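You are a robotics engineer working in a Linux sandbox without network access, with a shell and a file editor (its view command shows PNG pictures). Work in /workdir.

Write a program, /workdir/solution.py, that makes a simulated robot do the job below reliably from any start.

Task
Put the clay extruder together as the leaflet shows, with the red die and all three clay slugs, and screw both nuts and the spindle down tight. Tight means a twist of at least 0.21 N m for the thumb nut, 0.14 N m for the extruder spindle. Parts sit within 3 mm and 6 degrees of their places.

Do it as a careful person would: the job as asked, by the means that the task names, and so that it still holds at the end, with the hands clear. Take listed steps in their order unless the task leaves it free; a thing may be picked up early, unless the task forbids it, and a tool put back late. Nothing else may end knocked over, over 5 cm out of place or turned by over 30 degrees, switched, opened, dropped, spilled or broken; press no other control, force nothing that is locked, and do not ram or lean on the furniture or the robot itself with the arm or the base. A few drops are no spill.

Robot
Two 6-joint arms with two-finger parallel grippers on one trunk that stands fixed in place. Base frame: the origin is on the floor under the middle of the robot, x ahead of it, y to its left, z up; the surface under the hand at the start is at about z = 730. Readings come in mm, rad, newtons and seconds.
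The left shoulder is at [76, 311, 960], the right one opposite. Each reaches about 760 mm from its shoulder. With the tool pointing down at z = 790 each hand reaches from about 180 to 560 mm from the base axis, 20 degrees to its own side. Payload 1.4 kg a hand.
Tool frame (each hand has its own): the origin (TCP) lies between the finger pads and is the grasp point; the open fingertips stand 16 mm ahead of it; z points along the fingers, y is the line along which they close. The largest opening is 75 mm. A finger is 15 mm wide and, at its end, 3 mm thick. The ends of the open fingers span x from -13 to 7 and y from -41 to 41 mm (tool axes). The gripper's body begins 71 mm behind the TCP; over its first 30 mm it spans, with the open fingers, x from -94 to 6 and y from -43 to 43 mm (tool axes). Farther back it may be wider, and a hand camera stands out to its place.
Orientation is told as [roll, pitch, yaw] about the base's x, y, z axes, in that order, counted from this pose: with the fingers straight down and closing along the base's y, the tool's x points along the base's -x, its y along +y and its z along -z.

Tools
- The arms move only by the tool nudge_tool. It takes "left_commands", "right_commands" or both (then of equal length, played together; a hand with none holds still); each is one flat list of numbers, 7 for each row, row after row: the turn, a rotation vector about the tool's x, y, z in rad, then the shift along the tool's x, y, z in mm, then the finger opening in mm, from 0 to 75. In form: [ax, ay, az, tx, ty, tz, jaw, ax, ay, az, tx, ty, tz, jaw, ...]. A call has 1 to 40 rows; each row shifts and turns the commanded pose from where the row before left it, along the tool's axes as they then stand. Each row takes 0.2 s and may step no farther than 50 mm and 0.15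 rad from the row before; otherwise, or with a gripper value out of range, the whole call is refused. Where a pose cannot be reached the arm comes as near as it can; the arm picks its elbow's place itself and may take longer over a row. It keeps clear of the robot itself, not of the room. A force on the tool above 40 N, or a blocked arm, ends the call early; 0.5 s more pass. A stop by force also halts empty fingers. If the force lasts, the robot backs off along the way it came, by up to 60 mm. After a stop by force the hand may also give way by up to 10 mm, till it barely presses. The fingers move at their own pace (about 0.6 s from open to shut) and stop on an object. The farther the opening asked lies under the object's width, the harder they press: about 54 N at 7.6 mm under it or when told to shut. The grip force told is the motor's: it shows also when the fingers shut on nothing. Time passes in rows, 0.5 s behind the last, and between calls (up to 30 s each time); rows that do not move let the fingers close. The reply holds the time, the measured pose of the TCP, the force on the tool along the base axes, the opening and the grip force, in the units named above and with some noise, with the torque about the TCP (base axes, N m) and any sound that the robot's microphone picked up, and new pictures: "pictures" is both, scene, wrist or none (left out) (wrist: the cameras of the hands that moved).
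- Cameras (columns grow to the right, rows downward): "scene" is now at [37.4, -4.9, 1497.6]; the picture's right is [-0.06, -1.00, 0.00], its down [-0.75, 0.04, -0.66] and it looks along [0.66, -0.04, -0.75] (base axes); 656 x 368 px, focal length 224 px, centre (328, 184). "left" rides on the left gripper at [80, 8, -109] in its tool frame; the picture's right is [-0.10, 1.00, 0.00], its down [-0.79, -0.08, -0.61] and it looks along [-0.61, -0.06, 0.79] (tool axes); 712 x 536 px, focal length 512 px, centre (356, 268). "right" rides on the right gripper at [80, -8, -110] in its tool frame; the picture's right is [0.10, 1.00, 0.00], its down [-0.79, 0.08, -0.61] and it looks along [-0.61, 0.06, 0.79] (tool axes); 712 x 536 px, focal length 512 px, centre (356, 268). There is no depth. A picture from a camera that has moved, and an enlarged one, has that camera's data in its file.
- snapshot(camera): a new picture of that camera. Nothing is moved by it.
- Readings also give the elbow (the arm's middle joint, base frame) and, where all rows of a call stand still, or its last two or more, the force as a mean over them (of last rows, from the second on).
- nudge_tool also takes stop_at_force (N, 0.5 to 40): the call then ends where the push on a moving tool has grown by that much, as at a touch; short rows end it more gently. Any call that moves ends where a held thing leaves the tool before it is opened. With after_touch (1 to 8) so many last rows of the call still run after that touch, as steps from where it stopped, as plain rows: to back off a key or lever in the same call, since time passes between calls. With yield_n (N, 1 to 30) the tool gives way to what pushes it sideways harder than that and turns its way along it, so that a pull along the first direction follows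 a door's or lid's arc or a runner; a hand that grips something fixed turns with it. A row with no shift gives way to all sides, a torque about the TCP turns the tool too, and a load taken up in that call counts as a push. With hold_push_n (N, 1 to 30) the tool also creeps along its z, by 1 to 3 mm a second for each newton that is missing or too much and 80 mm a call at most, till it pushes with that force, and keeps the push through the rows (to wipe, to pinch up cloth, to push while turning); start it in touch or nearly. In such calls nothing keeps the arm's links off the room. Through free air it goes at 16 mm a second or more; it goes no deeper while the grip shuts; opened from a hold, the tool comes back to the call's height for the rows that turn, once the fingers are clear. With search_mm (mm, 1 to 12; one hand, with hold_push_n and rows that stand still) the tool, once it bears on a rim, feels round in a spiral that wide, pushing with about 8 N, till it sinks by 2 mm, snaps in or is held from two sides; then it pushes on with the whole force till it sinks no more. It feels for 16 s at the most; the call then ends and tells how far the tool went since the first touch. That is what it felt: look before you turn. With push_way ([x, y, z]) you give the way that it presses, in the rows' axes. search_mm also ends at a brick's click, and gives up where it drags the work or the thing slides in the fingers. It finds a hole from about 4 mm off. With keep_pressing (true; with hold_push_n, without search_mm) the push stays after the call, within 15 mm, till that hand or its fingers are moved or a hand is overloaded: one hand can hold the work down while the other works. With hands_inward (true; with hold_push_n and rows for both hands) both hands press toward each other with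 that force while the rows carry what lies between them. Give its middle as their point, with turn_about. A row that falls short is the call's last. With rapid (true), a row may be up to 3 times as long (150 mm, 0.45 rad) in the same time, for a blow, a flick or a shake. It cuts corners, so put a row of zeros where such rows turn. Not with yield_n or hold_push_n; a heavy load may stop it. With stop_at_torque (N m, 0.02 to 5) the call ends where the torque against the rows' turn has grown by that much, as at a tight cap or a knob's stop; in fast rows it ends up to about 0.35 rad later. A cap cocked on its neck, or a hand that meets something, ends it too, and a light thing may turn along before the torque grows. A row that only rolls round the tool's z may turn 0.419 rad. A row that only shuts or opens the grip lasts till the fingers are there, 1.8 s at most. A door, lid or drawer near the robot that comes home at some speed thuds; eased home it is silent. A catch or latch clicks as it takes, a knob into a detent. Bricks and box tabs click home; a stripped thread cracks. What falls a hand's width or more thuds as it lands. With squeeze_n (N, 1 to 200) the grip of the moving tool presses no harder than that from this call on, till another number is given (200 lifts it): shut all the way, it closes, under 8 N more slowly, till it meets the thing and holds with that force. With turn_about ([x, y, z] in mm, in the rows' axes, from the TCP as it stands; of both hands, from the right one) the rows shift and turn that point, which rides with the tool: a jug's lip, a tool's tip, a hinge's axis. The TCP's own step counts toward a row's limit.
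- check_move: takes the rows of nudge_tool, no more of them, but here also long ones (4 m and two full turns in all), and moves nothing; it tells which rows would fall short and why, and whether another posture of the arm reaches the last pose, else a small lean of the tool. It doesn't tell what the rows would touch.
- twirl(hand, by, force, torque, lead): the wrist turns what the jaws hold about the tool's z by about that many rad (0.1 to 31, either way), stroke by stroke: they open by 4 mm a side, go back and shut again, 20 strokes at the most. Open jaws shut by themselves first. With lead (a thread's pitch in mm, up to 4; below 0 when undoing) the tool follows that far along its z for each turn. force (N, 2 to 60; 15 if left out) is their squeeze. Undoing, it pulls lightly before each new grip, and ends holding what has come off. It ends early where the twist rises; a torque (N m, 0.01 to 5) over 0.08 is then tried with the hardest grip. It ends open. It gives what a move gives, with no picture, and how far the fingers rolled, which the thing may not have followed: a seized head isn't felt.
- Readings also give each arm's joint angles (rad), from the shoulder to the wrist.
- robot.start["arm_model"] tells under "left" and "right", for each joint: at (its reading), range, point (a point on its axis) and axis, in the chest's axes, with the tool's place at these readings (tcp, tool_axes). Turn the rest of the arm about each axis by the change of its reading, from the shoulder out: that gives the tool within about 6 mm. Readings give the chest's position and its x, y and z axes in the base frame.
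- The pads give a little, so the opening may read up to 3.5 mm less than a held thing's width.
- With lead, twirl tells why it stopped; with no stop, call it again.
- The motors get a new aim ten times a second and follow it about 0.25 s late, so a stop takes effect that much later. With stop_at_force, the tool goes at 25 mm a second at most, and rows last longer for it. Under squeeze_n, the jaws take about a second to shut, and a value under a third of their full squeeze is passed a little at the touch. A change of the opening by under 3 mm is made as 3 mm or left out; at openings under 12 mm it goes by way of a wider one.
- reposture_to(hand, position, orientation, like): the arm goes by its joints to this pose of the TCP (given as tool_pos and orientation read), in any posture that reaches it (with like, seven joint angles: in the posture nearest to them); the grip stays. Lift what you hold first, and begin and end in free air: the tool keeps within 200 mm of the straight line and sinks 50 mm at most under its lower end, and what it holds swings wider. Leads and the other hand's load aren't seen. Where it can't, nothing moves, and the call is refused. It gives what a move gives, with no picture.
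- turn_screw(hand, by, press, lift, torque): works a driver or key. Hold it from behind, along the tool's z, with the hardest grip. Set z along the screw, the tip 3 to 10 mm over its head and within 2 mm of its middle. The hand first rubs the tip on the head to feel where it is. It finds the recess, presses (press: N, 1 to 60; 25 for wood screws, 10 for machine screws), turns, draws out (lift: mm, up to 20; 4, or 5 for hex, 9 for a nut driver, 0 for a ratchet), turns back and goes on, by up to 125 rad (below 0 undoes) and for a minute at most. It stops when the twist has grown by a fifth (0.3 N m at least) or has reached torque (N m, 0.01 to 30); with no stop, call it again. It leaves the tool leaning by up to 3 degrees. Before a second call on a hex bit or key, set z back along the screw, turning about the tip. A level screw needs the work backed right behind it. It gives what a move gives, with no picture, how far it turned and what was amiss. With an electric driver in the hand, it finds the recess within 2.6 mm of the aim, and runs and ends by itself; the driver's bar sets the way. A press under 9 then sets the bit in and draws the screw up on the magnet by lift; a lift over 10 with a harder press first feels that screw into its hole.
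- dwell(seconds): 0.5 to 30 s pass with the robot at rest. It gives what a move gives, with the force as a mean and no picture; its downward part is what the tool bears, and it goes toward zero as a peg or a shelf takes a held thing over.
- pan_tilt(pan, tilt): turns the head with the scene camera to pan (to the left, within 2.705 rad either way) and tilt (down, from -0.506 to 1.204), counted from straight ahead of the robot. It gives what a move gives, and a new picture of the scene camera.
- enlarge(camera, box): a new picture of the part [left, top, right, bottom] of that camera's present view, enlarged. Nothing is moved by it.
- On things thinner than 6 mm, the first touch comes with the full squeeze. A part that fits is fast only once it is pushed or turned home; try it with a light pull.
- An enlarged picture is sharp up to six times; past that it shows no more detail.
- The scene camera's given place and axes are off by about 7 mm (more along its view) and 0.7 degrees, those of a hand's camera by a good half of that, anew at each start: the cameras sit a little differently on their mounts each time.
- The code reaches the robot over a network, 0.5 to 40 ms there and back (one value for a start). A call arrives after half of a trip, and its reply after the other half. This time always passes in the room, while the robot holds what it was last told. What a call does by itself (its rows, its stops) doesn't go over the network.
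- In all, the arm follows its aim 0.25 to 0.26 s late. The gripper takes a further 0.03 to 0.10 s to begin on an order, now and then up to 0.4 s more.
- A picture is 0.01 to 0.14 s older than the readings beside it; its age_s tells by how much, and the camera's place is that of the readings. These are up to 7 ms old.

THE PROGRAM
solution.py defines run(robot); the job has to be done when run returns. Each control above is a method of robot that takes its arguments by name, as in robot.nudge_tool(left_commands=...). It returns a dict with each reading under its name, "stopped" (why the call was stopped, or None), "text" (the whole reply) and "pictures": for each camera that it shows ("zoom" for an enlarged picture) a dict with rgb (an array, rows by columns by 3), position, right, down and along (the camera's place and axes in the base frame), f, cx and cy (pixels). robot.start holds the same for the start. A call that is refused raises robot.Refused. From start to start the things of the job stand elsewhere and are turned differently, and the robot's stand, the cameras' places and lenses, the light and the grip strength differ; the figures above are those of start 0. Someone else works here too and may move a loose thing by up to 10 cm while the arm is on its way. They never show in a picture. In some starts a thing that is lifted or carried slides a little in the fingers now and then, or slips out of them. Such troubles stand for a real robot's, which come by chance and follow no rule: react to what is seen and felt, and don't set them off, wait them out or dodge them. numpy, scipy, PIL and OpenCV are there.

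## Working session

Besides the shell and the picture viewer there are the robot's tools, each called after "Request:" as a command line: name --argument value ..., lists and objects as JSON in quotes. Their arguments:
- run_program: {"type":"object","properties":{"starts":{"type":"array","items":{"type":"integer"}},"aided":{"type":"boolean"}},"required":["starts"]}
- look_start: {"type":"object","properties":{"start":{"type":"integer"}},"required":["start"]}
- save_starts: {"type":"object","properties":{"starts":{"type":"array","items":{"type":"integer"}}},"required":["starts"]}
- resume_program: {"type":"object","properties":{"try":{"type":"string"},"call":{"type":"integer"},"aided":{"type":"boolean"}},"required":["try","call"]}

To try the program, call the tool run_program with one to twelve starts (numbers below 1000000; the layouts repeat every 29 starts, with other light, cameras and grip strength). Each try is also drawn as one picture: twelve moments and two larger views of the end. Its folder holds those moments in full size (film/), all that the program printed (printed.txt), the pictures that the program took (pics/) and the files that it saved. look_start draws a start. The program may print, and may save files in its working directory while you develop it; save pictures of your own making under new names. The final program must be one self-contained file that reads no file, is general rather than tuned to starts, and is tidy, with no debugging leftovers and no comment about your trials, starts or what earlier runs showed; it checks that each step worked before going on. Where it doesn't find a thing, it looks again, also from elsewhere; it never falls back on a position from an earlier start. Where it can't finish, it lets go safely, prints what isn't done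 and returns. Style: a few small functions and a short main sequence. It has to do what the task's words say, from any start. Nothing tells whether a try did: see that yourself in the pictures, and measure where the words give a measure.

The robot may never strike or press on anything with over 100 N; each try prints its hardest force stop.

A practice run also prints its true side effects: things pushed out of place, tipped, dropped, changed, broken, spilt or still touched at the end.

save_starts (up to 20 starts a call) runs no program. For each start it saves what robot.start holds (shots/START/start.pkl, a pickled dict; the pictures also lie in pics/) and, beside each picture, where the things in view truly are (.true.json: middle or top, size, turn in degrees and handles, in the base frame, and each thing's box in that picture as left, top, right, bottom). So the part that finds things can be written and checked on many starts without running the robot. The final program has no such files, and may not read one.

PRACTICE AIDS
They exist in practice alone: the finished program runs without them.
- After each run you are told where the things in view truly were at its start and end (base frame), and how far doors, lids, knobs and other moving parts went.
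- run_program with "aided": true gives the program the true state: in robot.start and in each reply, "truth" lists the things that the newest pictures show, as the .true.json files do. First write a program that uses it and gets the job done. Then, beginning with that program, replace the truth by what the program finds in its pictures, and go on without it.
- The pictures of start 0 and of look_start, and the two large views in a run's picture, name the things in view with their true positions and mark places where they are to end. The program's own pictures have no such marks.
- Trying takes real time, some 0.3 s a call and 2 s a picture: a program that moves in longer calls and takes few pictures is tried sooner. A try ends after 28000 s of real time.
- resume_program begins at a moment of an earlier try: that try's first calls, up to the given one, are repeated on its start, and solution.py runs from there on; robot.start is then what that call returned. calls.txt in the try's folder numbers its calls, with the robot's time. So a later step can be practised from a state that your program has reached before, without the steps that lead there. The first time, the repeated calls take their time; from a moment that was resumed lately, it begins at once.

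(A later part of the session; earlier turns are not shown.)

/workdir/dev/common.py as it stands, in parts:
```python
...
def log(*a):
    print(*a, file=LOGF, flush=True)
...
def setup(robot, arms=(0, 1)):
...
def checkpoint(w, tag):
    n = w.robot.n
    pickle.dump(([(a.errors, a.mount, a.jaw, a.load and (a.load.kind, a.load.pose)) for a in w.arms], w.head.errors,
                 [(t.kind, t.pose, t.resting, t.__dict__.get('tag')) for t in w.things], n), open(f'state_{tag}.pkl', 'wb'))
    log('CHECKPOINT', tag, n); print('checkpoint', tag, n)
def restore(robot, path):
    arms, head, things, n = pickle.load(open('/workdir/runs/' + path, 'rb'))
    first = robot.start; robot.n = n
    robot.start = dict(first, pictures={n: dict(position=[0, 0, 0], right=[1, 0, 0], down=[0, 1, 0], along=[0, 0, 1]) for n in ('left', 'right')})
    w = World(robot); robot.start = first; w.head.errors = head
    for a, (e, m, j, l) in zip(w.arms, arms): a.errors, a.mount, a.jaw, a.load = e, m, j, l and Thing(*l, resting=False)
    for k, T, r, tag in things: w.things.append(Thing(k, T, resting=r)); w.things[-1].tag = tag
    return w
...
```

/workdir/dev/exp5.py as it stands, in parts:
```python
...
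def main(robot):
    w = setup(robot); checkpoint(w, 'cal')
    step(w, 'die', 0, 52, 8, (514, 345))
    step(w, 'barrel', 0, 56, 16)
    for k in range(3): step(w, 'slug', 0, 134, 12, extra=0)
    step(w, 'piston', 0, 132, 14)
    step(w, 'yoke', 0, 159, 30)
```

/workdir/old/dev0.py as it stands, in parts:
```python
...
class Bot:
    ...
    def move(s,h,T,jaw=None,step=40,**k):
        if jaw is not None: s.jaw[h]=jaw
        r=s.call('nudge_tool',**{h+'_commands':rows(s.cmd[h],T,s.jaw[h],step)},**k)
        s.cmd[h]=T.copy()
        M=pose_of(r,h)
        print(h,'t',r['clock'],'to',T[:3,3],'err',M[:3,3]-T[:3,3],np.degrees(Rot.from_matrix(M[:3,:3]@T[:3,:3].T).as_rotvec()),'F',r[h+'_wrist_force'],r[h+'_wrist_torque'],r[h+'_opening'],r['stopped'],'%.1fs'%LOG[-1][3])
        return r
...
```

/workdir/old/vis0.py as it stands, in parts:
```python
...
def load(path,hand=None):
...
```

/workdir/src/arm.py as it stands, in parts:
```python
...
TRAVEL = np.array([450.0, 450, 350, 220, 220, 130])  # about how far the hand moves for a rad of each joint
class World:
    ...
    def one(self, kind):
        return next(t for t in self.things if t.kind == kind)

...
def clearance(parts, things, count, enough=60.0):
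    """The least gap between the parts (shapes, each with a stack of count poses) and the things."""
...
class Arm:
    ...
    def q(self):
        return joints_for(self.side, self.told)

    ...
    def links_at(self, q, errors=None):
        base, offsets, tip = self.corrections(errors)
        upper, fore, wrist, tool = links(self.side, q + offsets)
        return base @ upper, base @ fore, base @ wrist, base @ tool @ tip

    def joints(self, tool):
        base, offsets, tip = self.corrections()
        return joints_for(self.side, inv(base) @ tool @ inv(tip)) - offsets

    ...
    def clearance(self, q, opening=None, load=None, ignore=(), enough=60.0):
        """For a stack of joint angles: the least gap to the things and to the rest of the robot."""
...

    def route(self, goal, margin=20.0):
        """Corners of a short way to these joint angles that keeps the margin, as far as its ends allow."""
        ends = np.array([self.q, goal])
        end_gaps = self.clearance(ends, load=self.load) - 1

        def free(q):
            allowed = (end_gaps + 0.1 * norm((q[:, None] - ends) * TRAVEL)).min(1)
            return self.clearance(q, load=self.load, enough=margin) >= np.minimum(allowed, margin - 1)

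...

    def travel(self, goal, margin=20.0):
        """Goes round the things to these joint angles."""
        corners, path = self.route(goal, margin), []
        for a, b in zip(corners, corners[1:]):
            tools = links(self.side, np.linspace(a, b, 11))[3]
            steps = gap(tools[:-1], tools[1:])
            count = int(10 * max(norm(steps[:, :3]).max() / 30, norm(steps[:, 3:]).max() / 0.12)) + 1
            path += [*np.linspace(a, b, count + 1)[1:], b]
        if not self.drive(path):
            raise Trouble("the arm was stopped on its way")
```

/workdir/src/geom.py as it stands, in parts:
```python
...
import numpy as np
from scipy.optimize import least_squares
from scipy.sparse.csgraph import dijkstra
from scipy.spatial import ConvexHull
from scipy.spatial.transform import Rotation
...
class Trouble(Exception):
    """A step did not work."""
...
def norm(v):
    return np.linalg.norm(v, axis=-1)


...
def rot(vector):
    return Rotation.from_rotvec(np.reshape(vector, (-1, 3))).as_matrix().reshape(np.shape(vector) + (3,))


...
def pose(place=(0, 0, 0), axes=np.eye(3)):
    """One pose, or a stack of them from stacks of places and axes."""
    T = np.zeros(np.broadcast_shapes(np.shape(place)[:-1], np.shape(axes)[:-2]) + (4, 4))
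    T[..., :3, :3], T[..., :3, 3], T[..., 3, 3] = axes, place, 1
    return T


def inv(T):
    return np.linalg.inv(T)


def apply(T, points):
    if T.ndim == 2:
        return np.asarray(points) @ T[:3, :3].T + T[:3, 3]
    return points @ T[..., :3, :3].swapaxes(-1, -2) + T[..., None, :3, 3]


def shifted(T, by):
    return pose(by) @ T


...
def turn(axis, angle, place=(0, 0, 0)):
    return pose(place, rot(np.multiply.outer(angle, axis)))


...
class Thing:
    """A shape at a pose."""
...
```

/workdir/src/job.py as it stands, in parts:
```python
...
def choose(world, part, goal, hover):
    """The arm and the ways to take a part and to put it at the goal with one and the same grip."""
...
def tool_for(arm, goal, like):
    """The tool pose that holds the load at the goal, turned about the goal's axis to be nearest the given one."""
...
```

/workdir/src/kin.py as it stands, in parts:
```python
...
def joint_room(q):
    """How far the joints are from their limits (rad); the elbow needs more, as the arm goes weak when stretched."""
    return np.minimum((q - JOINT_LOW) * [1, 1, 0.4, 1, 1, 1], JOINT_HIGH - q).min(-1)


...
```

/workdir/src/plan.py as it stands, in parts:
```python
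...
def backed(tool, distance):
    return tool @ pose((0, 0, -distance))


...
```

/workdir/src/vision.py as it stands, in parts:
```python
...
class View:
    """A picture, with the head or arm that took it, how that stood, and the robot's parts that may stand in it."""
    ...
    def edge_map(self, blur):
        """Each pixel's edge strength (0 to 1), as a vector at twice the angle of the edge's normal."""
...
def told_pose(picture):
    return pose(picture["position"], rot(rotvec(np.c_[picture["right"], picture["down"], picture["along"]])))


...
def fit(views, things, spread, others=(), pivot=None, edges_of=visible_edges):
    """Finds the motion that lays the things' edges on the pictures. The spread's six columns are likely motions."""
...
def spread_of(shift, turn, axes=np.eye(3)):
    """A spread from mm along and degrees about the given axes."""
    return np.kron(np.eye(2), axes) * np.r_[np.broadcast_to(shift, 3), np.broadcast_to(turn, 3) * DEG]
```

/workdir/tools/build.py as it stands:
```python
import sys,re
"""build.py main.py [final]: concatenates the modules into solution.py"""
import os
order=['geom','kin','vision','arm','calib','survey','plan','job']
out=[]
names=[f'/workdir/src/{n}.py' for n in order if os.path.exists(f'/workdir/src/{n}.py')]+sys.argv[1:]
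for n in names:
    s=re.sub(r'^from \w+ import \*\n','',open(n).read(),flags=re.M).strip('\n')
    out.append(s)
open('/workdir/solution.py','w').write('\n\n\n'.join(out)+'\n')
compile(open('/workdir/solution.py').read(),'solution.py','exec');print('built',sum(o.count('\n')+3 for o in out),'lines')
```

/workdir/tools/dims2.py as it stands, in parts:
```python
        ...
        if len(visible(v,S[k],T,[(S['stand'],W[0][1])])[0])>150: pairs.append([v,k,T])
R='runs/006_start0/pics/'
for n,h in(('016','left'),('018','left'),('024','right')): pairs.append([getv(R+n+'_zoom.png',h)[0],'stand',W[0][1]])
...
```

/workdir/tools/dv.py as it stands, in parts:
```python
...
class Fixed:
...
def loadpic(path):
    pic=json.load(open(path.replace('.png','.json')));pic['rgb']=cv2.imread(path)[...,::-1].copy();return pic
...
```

```bash
cd /workdir && cat > /tmp/t.py <<'E'
import sys;sys.path.insert(0,'tools')
from dv import *
import vision
def variants(pic):
    v=View(pic,Fixed(),told_pose(pic),[]);rgb=pic['rgb'].astype(np.float32)
    yield 'log',v
    for n,g in(('sqrt',.5),('raw',1),('sq',2.2)):
        v=View(pic,Fixed(),told_pose(pic),[]);v.edge_map(2.5);[v.edge_map(b) for b in(4,6,10)]
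        v.colours=cv2.GaussianBlur((rgb/128)**g/g,(0,0),.8);yield n,v
R='runs/006_start0/pics/'
for a,b,kind,p in(('001_left','002_zoom','die',(495,441,730)),('003_left','004_zoom','die',(495,441,730)),('005_left','007_zoom','barrel',(414,272,742)),('015_left','016_zoom','stand',(470,65,742)),('032_right','034_zoom','nut',(439,-51,742))):
    th=Thing(kind,turn(Z,-np.pi/2,p));z=loadpic(R+b+'.png');v=View(z,Fixed(),told_pose(z),[])
    for k in range(2): f=fit([v],[th],spread_of(9 if k==0 else 3,2));th.pose=f.move@th.pose
    for name in(a,b):
        out=f'{name} {kind} '
        for n,v in variants(loadpic(R+name+'.png')):
            f=fit([v],[th],spread_of(3,1));out+=f' {n} {f.score:.2f} {norm(apply(f.move,th.middle)-v.eye):.1f}'
        print(out)
E
OMP_NUM_THREADS=1 python /tmp/t.py
```

```text
001_left die  log 0.97 206.7 sqrt 0.95 206.3 raw 0.96 206.1 sq 0.97 205.9
002_zoom die  log 0.94 205.8 sqrt 0.97 205.6 raw 0.98 205.6 sq 0.99 205.4
003_left die  log 0.98 219.1 sqrt 0.99 218.8 raw 0.99 218.5 sq 0.98 218.1
004_zoom die  log 0.98 217.6 sqrt 0.99 217.6 raw 1.00 217.5 sq 0.97 217.4
005_left barrel  log 0.92 232.3 sqrt 0.93 232.2 raw 0.92 232.2 sq 0.88 232.1
007_zoom barrel  log 0.96 232.0 sqrt 0.97 232.0 raw 0.96 232.0 sq 0.94 231.9
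015_left stand  log 0.78 331.7 sqrt 0.80 331.6 raw 0.77 331.6 sq 0.60 331.5
016_zoom stand  log 0.81 331.4 sqrt 0.83 331.3 raw 0.81 331.3 sq 0.66 331.2
032_right nut  log 0.81 189.3 sqrt 0.77 189.1 raw 0.70 189.0 sq 0.39 188.7
034_zoom nut  log 0.93 189.2 sqrt 0.88 189.2 raw 0.77 189.2 sq 0.46 188.6
```

```bash
cd /workdir && cat > dev/offline.py <<'E'
import sys,json,pickle,time,builtins;sys.path.insert(0,'/workdir/src');sys.path.insert(0,'/workdir/dev');sys.path.insert(0,'/workdir/tools')
builtins.log=print
from common import *
class Still:
    def __init__(s,run,n=None):
        L=pickle.load(open(f'/workdir/runs/{run}/log.pkl','rb'));s.L=L
        s.start=[r for _,_,r in L[:n] if 'left_tool_pos' in r][-1]
def offline(run,tag,n=None): return restore(Still(run,n),f'{run}/state_{tag}.pkl')
E
cat > /tmp/t.py <<'E'
import sys;sys.path.insert(0,'dev')
from offline import *
w=offline('014_start22','cal',34);die=w.one('die');st=w.one('stand');seat=pose((0,0,52))
m,arm,a,b=choose(w,die,st.pose@seat,8)
w.readings=Still('014_start22').start;w.things.remove(die);arm.load=Thing('die',inv(a.grip))
tool=tool_for(arm,st.pose@seat,st.pose@seat@b.grip)
for d in (0,12,30,55,85,120): print(d,arm.clearance(arm.joints(backed(shifted(tool,8*Z),d))[None],load=arm.load),arm.clearance(arm.joints(backed(shifted(tool,8*Z),d))[None]),arm.joints(backed(shifted(tool,8*Z),d)))
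print(arm.clearance(arm.q[None],load=arm.load))
E
OMP_NUM_THREADS=1 python /tmp/t.py
```

```text
0 [4.84] [6.24] [-0.84  0.72  1.72 -0.02  0.93 -0.58]
12 [10.88] [11.2] [-0.86  0.68  1.74 -0.    0.92 -0.59]
30 [21.21] [25.87] [-0.88  0.63  1.78  0.03  0.9  -0.61]
55 [35.55] [40.86] [-0.92  0.56  1.82  0.07  0.87 -0.65]
85 [50.48] [50.48] [-0.97  0.48  1.86  0.15  0.84 -0.7 ]
120 [42.23] [42.23] [-1.03  0.4   1.88  0.25  0.81 -0.77]
[30.85]
```

```bash
cd /workdir && cat >> /tmp/t.py <<'E'
goal=arm.joints(backed(shifted(tool,8*Z),30))
import arm as A
n=[0];old=A.dijkstra
def dj(*a,**k): n[0]+=1;return old(*a,**k)
A.dijkstra=dj
for k in range(8):
    t=time.time();n[0]=0
    try: r=arm.route(goal);print(len(r),n,time.time()-t,arm.links_at(r)[3][:,:3,3].round().tolist())
    except Trouble: print('fail',n,time.time()-t)
E
OMP_NUM_THREADS=1 python /tmp/t.py | tail -8
```

```text
fail [400] 6.236473321914673
3 [247] 4.056065320968628 [[511.0, 345.0, 783.0], [388.0, 25.0, 912.0], [438.0, -35.0, 842.0]]
fail [400] 5.939749479293823
fail [400] 5.874679803848267
fail [400] 6.146397352218628
fail [400] 5.858762741088867
fail [400] 5.871635675430298
4 [356] 5.500553369522095 [[511.0, 345.0, 783.0], [518.0, 213.0, 882.0], [378.0, 46.0, 876.0], [438.0, -35.0, 842.0]]
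```

```bash
cd /workdir && python - <<'E'
s=open('src/arm.py').read()
old=s[s.index('    def route(self, goal, margin=20.0):'):s.index('    def travel(')]
new='''    def route(self, goal, margin):
        """Corners of a way to these joint angles that keeps the margin, as far as its ends allow."""
        ends = np.array([self.q, goal])
        end_gaps = self.clearance(ends, load=self.load) - 1

        def advance(a, b):
            """How far the straight way from a to b is free, and whether it is so all along."""
            q = np.linspace(a, b, int(norm((b - a) * TRAVEL) / 12) + 2)
            wanted = np.minimum((end_gaps + 0.1 * norm((q[:, None] - ends) * TRAVEL)).min(1), margin - 1)
            blocked = np.flatnonzero(self.clearance(q[1:], load=self.load, enough=margin) < wanted[1:])
            return (q[max(blocked[0] - 2, 0)], False) if len(blocked) else (b, True)

        def grow(tree, toward):
            branch = min(tree, key=lambda branch: norm((branch[-1] - toward) * TRAVEL))
            reached, whole = advance(branch[-1], toward)
            tree.append(branch + [reached])
            return whole

        rng, count, trees = self.world.rng, 500, ([[ends[0]]], [[ends[1]]])
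        bases = self.links_at(np.linspace(*ends, 5)[rng.choice([0, 0, 1, 2, 3, 4, 4], count)])[3]
        moves = rng.normal([-40, 0, 90], [60, 50, 60], (count, 3)) * rng.uniform(0.2, 1.5, (count, 1))
        vias = self.joints(pose(moves) @ bases @ pose(axes=rot(rng.normal(size=(count, 3)) * 0.2)))
        for turn_, via in enumerate([goal, *vias[joint_room(vias) > 0.05]]):
            grow(trees[turn_ % 2], via)
            if grow(trees[1 - turn_ % 2], trees[turn_ % 2][-1][-1]):
                corners, rest = [ends[0]], trees[0][-1][1:-1] + trees[1][-1][::-1]
                while rest:
                    far = next((i for i in range(len(rest) - 1, 0, -1) if advance(corners[-1], rest[i])[1]), 0)
                    corners, rest = corners + [rest[far]], rest[far + 1:]
                return corners
        raise Trouble("there is no free way for the arm")

'''
s=s.replace(old,new)
open('src/arm.py','w').write(s)
s=open('src/geom.py').read()
s=s.replace("from scipy.sparse.csgraph import dijkstra\n","").replace("from scipy.optimize import least_squares\n","")
open('src/geom.py','w').write(s)
s=open('/tmp/t.py').read()
s=s[:s.index('import arm as A')]+'''for k in range(8):
    t=time.time()
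    try: r=np.array(arm.route(goal,20));print(len(r),round(time.time()-t,2),arm.links_at(r)[3][:,:3,3].round().tolist())
    except Trouble: print('fail',time.time()-t)
'''
open('/tmp/t.py','w').write(s)
s=open('dev/exp5.py').read()
s=s.replace("w = setup(robot); checkpoint(w, 'cal')","w = restore(robot, '014_start22/state_cal.pkl')")
open('dev/exp5.py','w').write(s)
E
OMP_NUM_THREADS=1 python /tmp/t.py | tail -8; python tools/build.py dev/common.py dev/exp5.py
```

```text
3 1.93 [[511.0, 345.0, 783.0], [347.0, 97.0, 1004.0], [438.0, -35.0, 842.0]]
5 0.94 [[511.0, 345.0, 783.0], [422.0, 263.0, 867.0], [405.0, 170.0, 895.0], [385.0, -33.0, 844.0], [438.0, -35.0, 842.0]]
4 0.42 [[511.0, 345.0, 783.0], [476.0, 270.0, 860.0], [374.0, 51.0, 954.0], [438.0, -35.0, 842.0]]
5 1.36 [[511.0, 345.0, 783.0], [433.0, 216.0, 875.0], [421.0, 100.0, 885.0], [377.0, -33.0, 906.0], [438.0, -35.0, 842.0]]
4 0.38 [[511.0, 345.0, 783.0], [419.0, 233.0, 990.0], [377.0, 53.0, 949.0], [438.0, -35.0, 842.0]]
4 1.89 [[511.0, 345.0, 783.0], [529.0, 259.0, 830.0], [342.0, 58.0, 960.0], [438.0, -35.0, 842.0]]
4 0.35 [[511.0, 345.0, 783.0], [464.0, 292.0, 892.0], [351.0, -26.0, 951.0], [438.0, -35.0, 842.0]]
3 0.42 [[511.0, 345.0, 783.0], [341.0, 79.0, 1010.0], [438.0, -35.0, 842.0]]
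built 1084 lines
```

Request:
resume_program --try "014_start22" --call 34 --aided true

```text
start 22: the program ran to its end; ended at 304 s after 211 calls; force stops 0; side effects: none; picture: runs/015_start22/film.png
truly, at the start (base frame, mm): extruder stand middle [470.0, -35.0, 834.0], turned -90.0 degrees; extruder die middle [514.0, 345.0, 737.0], turned 115.0 degrees; extruder barrel middle [412.0, 181.0, 784.0], turned -1.0 degrees; clay slug middle [561.0, 67.0, 753.0], turned -175.0 degrees; clay slug middle [474.0, 78.0, 753.0], turned -179.0 degrees; clay slug middle [556.0, 180.0, 753.0], turned -168.0 degrees; extruder piston middle [471.0, -280.0, 753.0], turned 167.0 degrees; extruder yoke middle [544.0, -261.0, 752.0], turned -108.0 degrees; thumb nut middle [364.0, -80.0, 751.0], turned -88.0 degrees; thumb nut middle [552.0, -101.0, 751.0], turned 1.0 degrees; extruder spindle middle [343.0, -333.0, 745.0], turned 148.0 degrees; extruder die middle [394.0, 258.0, 749.0], turned -90.0 degrees; extruder board middle [470.0, -35.0, 753.0], turned -90.0 degrees; extruder die middle [546.0, 258.0, 749.0], turned -90.0 degrees
truly, at the end (base frame, mm): extruder stand middle [470.0, -35.0, 834.0], turned -90.0 degrees; extruder barrel middle [470.0, -34.0, 841.0], turned -40.0 degrees; clay slug middle [470.0, -35.0, 864.0], turned 161.0 degrees; extruder piston middle [470.0, -34.0, 886.0], turned -72.0 degrees; extruder yoke middle [470.0, -35.0, 912.0], turned -90.0 degrees; thumb nut middle [364.0, -80.0, 751.0], turned -88.0 degrees; extruder spindle middle [343.0, -333.0, 745.0], turned 146.0 degrees; extruder board middle [470.0, -35.0, 753.0], turned -90.0 degrees; extruder die middle [394.0, 258.0, 749.0], turned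 -90.0 degrees; leaflet middle [778.0, -114.0, 863.0], turned -87.0 degrees; extruder die middle [546.0, 258.0, 749.0], turned -90.0 degrees
checkpoint die0_hover 55
checkpoint die0_done 62
checkpoint barrel0_hover 83
checkpoint barrel0_done 93
checkpoint slug0_hover 112
checkpoint slug0_done 119
checkpoint slug0_hover 144
checkpoint slug0_done 151
checkpoint slug0_hover 176
checkpoint slug0_done 183
checkpoint piston0_hover 205
checkpoint piston0_done 214
checkpoint yoke0_hover 237
checkpoint yoke0_done 245
```

```bash
cd /workdir && grep -v '^#' runs/015_start22/log.txt | grep -v CHECK | cut -c1-150 | awk 'NR<=62 || /STEP|truth|refit|load/ || NR>165'
```

```text
STEP die left 1.0686471244727433 1.0737448448648206 0.8365817962498159 55.0 30.0 pitch 55.0 [506.66 344.36 752.21] z[ 46.76   4.09 -32.86] yaw -175.0
  refit die 0.99 [ 4.28 -0.18  0.24  0.43 -0.34 -0.  ]
  miss [2.68 0.37 1.28]
  miss [-2.38 -0.5  -0.88]
  miss [ 0.22  0.57 -0.54]
  moved [ 0.4  -0.11  0.1 ] 44.7
  load 0.89 [-0.57 -0.02 -0.92 -0.   -0.24 -0.01]
  truth ([514.0, 344.0, 765.0], 115.0, 0) [517.57 344.71 766.77]
  load 0.91 [ 0.08  0.   -0.05  0.02  0.05 -0.04]
  refit stand 0.8 [-1.86 -2.41  0.52 -0.26 -0.35 -0.  ]
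  miss [-0.85 -0.45  0.1   0.2   0.04 -0.15]
  load 0.86 [ 0.16  0.01  0.03 -0.04 -0.42  0.05]
  refit stand 0.8 [ 1.4   1.49  0.63  0.02 -0.17  0.16]
  miss [ 0.1   0.55  0.11  0.17  0.29 -0.27]
  truth ([469.0, -35.0, 810.0], 110.0, 0) [469.91 -36.6  810.18] [470.49 -36.28 743.26]
  lower 5.5 [-0.05  0.56  5.9  -0.08  0.16 -0.15] [ 0.1  0.6 -0.1]
  lower 3.0 [-0.75  0.59  2.69  0.26 -0.02 -0.26] [ 0.1 -0.1 -0.1]
  lower 0.5 [ 0.6  -0.33  1.4  -0.01  0.22  0.11] [-1.2  1.3  0.9]
  lower -2.0 [ 0.15 -1.06 -1.25 -0.4  -0.4   0.  ] [0.  0.2 2. ]
  opened [-0.11 -0.21 -0.12]
  truth ([470.0, -35.0, 802.0], 110.0, 0) [470.19 -37.19 801.05]
  refit die 0.96 [ 0.15 -1.52 -0.79  0.22  0.22  0.  ]
STEP barrel left 1.4633292771970072 1.0448997272026403 1.047248022769194 55.0 55.0 pitch 55.0 [405.55 177.43 814.21] z[ 41.05  22.75 -32.86] yaw -151.
  refit barrel 0.86 [ 0.9  -0.48 -1.41  0.08 -0.22  0.  ]
  miss [0.25 0.35 0.24]
  miss [ 0.24 -1.56  0.6 ]
  miss [0.16 0.46 0.11]
  moved [-0.9  -0.48  0.01] 54.5
  load 0.94 [ 0.54 -0.01 -0.75  0.01  0.31 -0.02]
  truth ([407.0, 182.0, 809.0], -1.0, 1) [407.46 180.54 807.78]
  load 0.93 [ 0.21  0.   -0.14 -0.   -0.08  0.  ]
  refit stand 0.76 [-0.07 -0.45  0.1  -0.11  0.03 -0.13]
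  miss [-0.85  0.2  -0.39  0.17  0.47 -0.3 ]
  load 0.93 [-0.18  0.    0.2  -0.07 -0.03  0.09]
  refit stand 0.89 [-0.63 -1.19  0.23 -0.04 -0.   -0.16]
  miss [ 0.23 -0.3   0.04 -0.11  0.01  0.06]
  truth ([470.0, -35.0, 857.0], -39.0, 0) [468.64 -37.14 857.54] [469.74 -38.15 743.59]
  lower 13.5 [-0.32  0.22 14.56  0.04  0.   -0.04] [-0.9  0.4 -1.3]
  lower 11.0 [ 0.2  -0.65 10.97  0.04  0.   -0.15] [-0.3  0.8 -1.4]
  lower 8.5 [ 0.21 -0.43  9.7  -0.58 -0.13  0.37] [ 0.3 -0.5 -2.5]
  lower 6.0 [-0.14  0.39  5.99  0.06  0.11  0.02] [ 0.8 -0.7 -2. ]
  lower 3.5 [0.49 0.5  3.1  0.12 0.1  0.11] [-0.6  0.3 -1.6]
  lower 1.0 [ 0.57 -0.05  1.03 -0.1  -0.21 -0.06] [-1.  -0.4 -2.3]
  lower -1.5 [ 0.07 -0.94 -0.68 -0.01 -0.28 -0.04] [-2.1  0.9 -1.1]
  opened [ 2.3  -2.07  2.87]
  truth ([471.0, -36.0, 841.0], -39.0, 0) [469.08 -38.44 840.94]
  refit barrel 0.88 [-0.29 -0.81 -0.98  0.28  0.89 -0.  ]
STEP slug left 1.3327116044049685 1.0612701936417408 1.0587146380638501 55.0 55.0 pitch 55.0 [554.32  70.12 766.71] z[ 42.54 -19.84 -32.86] yaw 155.0
  refit slug 0.91 [ 2.52 -1.17 -0.36 -0.08 -0.29 -0.  ]
  miss [-1.06  1.2   0.55]
  miss [-0.49  0.67 -1.37]
  miss [-0.21 -0.03  0.42]
  moved [-0.17  0.3  -0.91] 37.0
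  load 0.99 [-0.5   0.05 -0.79 -0.   -0.48  0.02]
  truth ([560.0, 70.0, 780.0], -174.0, 0) [561.6   67.3  781.63]
  load 0.93 [ 0.1   0.01  0.24  0.04  0.69 -0.04]
  refit stand 0.71 [-0.2   0.7  -0.24 -0.17 -0.1  -0.22]
  miss [-0.33 -0.19 -0.43  0.27  0.01  0.14]
  load 0.93 [ 0.2   0.01 -0.16 -0.01  0.85  0.02]
  refit stand 0.75 [ 2.08  0.8   0.69 -0.07  0.01 -0.46]
  miss [ 0.17 -0.42  0.07  0.04  0.05 -0.27]
  truth ([469.0, -34.0, 901.0], -179.0, 2) [470.12 -35.   900.96] [471.75 -37.05 744.04]
  truth ([471.0, -36.0, 885.0], 177.0, 20) [470.36 -35.54 890.98]
STEP slug left 1.336544027214325 1.0773026021631464 1.059236255651413 55.0 55.0 pitch 55.0 [467.55  81.57 766.71] z[ 41.05 -22.75 -32.86] yaw 151.0
  refit slug 0.88 [ 0.51 -0.39 -1.42 -0.14 -0.29  0.  ]
  load 0.98 [-0.88  0.01  0.74 -0.04 -0.21  0.07]
  truth ([474.0, 79.0, 780.0], -179.0, 0) [475.68  76.92 779.86]
  load 0.94 [ 0.11  0.01  0.1   0.01  0.7  -0.  ]
  refit stand 0.68 [-0.44 -1.24 -1.31 -0.06 -0.01 -0.06]
  load 0.93 [ 0.09  0.01 -0.06  0.01  0.43 -0.  ]
  refit stand 0.75 [ 0.32  1.05  1.05 -0.03 -0.07 -0.16]
  truth ([470.0, -33.0, 903.0], 179.0, 2) [470.49 -35.88 901.98] [471.76 -37.39 743.78]
  truth ([469.0, -35.0, 842.0], -179.0, 0) [470.26 -36.42 890.94]
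STEP slug left 1.3349226605004134 1.067819008715368 1.0594657156311165 55.0 55.0 pitch 55.00000000000001 [548.7  181.03 766.71] z[ 46.48  -6.53 -32.86
  refit slug 0.97 [ 3.37 -2.07 -0.58  0.04 -0.61 -0.  ]
  load 0.9 [-0.74  0.07  0.02 -0.11  1.12  0.16]
  truth ([554.0, 179.0, 781.0], -169.0, 0) [557.93 178.5  781.95]
  load 0.91 [ 0.14 -0.13 -0.55  0.1  -0.92 -0.14]
  refit stand 0.74 [-0.53 -1.64 -0.42 -0.06 -0.12 -0.08]
  load 0.91 [ 0.27  0.01 -0.82  0.04 -0.51 -0.06]
  refit stand 0.75 [-0.38  0.36  0.47 -0.01 -0.01 -0.15]
  truth ([470.0, -35.0, 902.0], 169.0, 0) [469.4  -36.79 901.41] [471.06 -38.79 743.83]
  truth ([470.0, -35.0, 842.0], -179.0, 0) [468.48 -37.57 890.93]
STEP piston right 1.1424512214421678 1.047579865514734 0.902446040282684 55.0 85.0 pitch 50.00000000000001 [ 465.22 -276.25  769.94] z[ 36.81 -23.9  -
  refit piston 0.78 [ 0.69 -2.36  0.53  0.25  0.22 -0.  ]
  load 0.78 [ 0.12  0.1  -0.67  0.02 -3.08 -0.01]
  truth ([470.0, -281.0, 781.0], 166.0, 0) [ 471.04 -281.97  782.21]
  load 0.77 [ 0.57 -0.14 -1.1  -0.06 -0.07  0.04]
  refit stand 0.73 [-0.15  1.98  1.41  0.03  0.07  1.28]
  load 0.85 [-0.02 -0.07  0.01 -0.11 -0.06  0.11]
  refit stand 0.83 [ 0.42  1.97 -0.6   0.1  -0.1   0.28]
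  truth ([470.0, -34.0, 901.0], -72.0, 3) [469.42 -32.77 902.09] [471.42 -34.6  744.64]
  truth ([470.0, -34.0, 886.0], -72.0, 0) [469.79 -33.08 887.87]
  refit piston 0.68 [ 0.98  0.18 -0.38  0.13  0.13 -0.  ]
STEP yoke right 1.2655350937899918 1.0097405273261033 1.0192323049933385 55.0 30.0 pitch 55.0 [ 541.72 -268.01  761.21] z[ 14.5   44.64 -32.86] yaw -1
  refit yoke 0.95 [ 1.43  1.56  1.15  0.08 -0.34  0.08]
  load 0.85 [-0.67  0.06 -1.88  0.02 -0.61  0.12]
  truth ([539.0, -263.0, 775.0], -108.0, 2) [ 540.67 -262.64  778.29]
  load 0.82 [ 0.12  0.01 -0.13  0.09 -0.08 -0.15]
  refit stand 0.59 [-0.26  0.15  0.2   0.04  0.01 -0.47]
  load 0.8 [ 0.21 -0.07 -0.37  0.12 -0.13 -0.18]
  refit stand 0.66 [ 0.67  1.15  0.28 -0.04 -0.08  0.23]
  truth ([470.0, -32.0, 941.0], -90.0, 2) [469.22 -31.6  943.25] [471.94 -33.31 745.12]
  truth ([470.0, -35.0, 912.0], -90.0, 0) [468.8  -30.52 935.87]
  refit yoke 0.8 [ 0.57 -1.45 -1.58  0.92  1.04 -0.  ]
```

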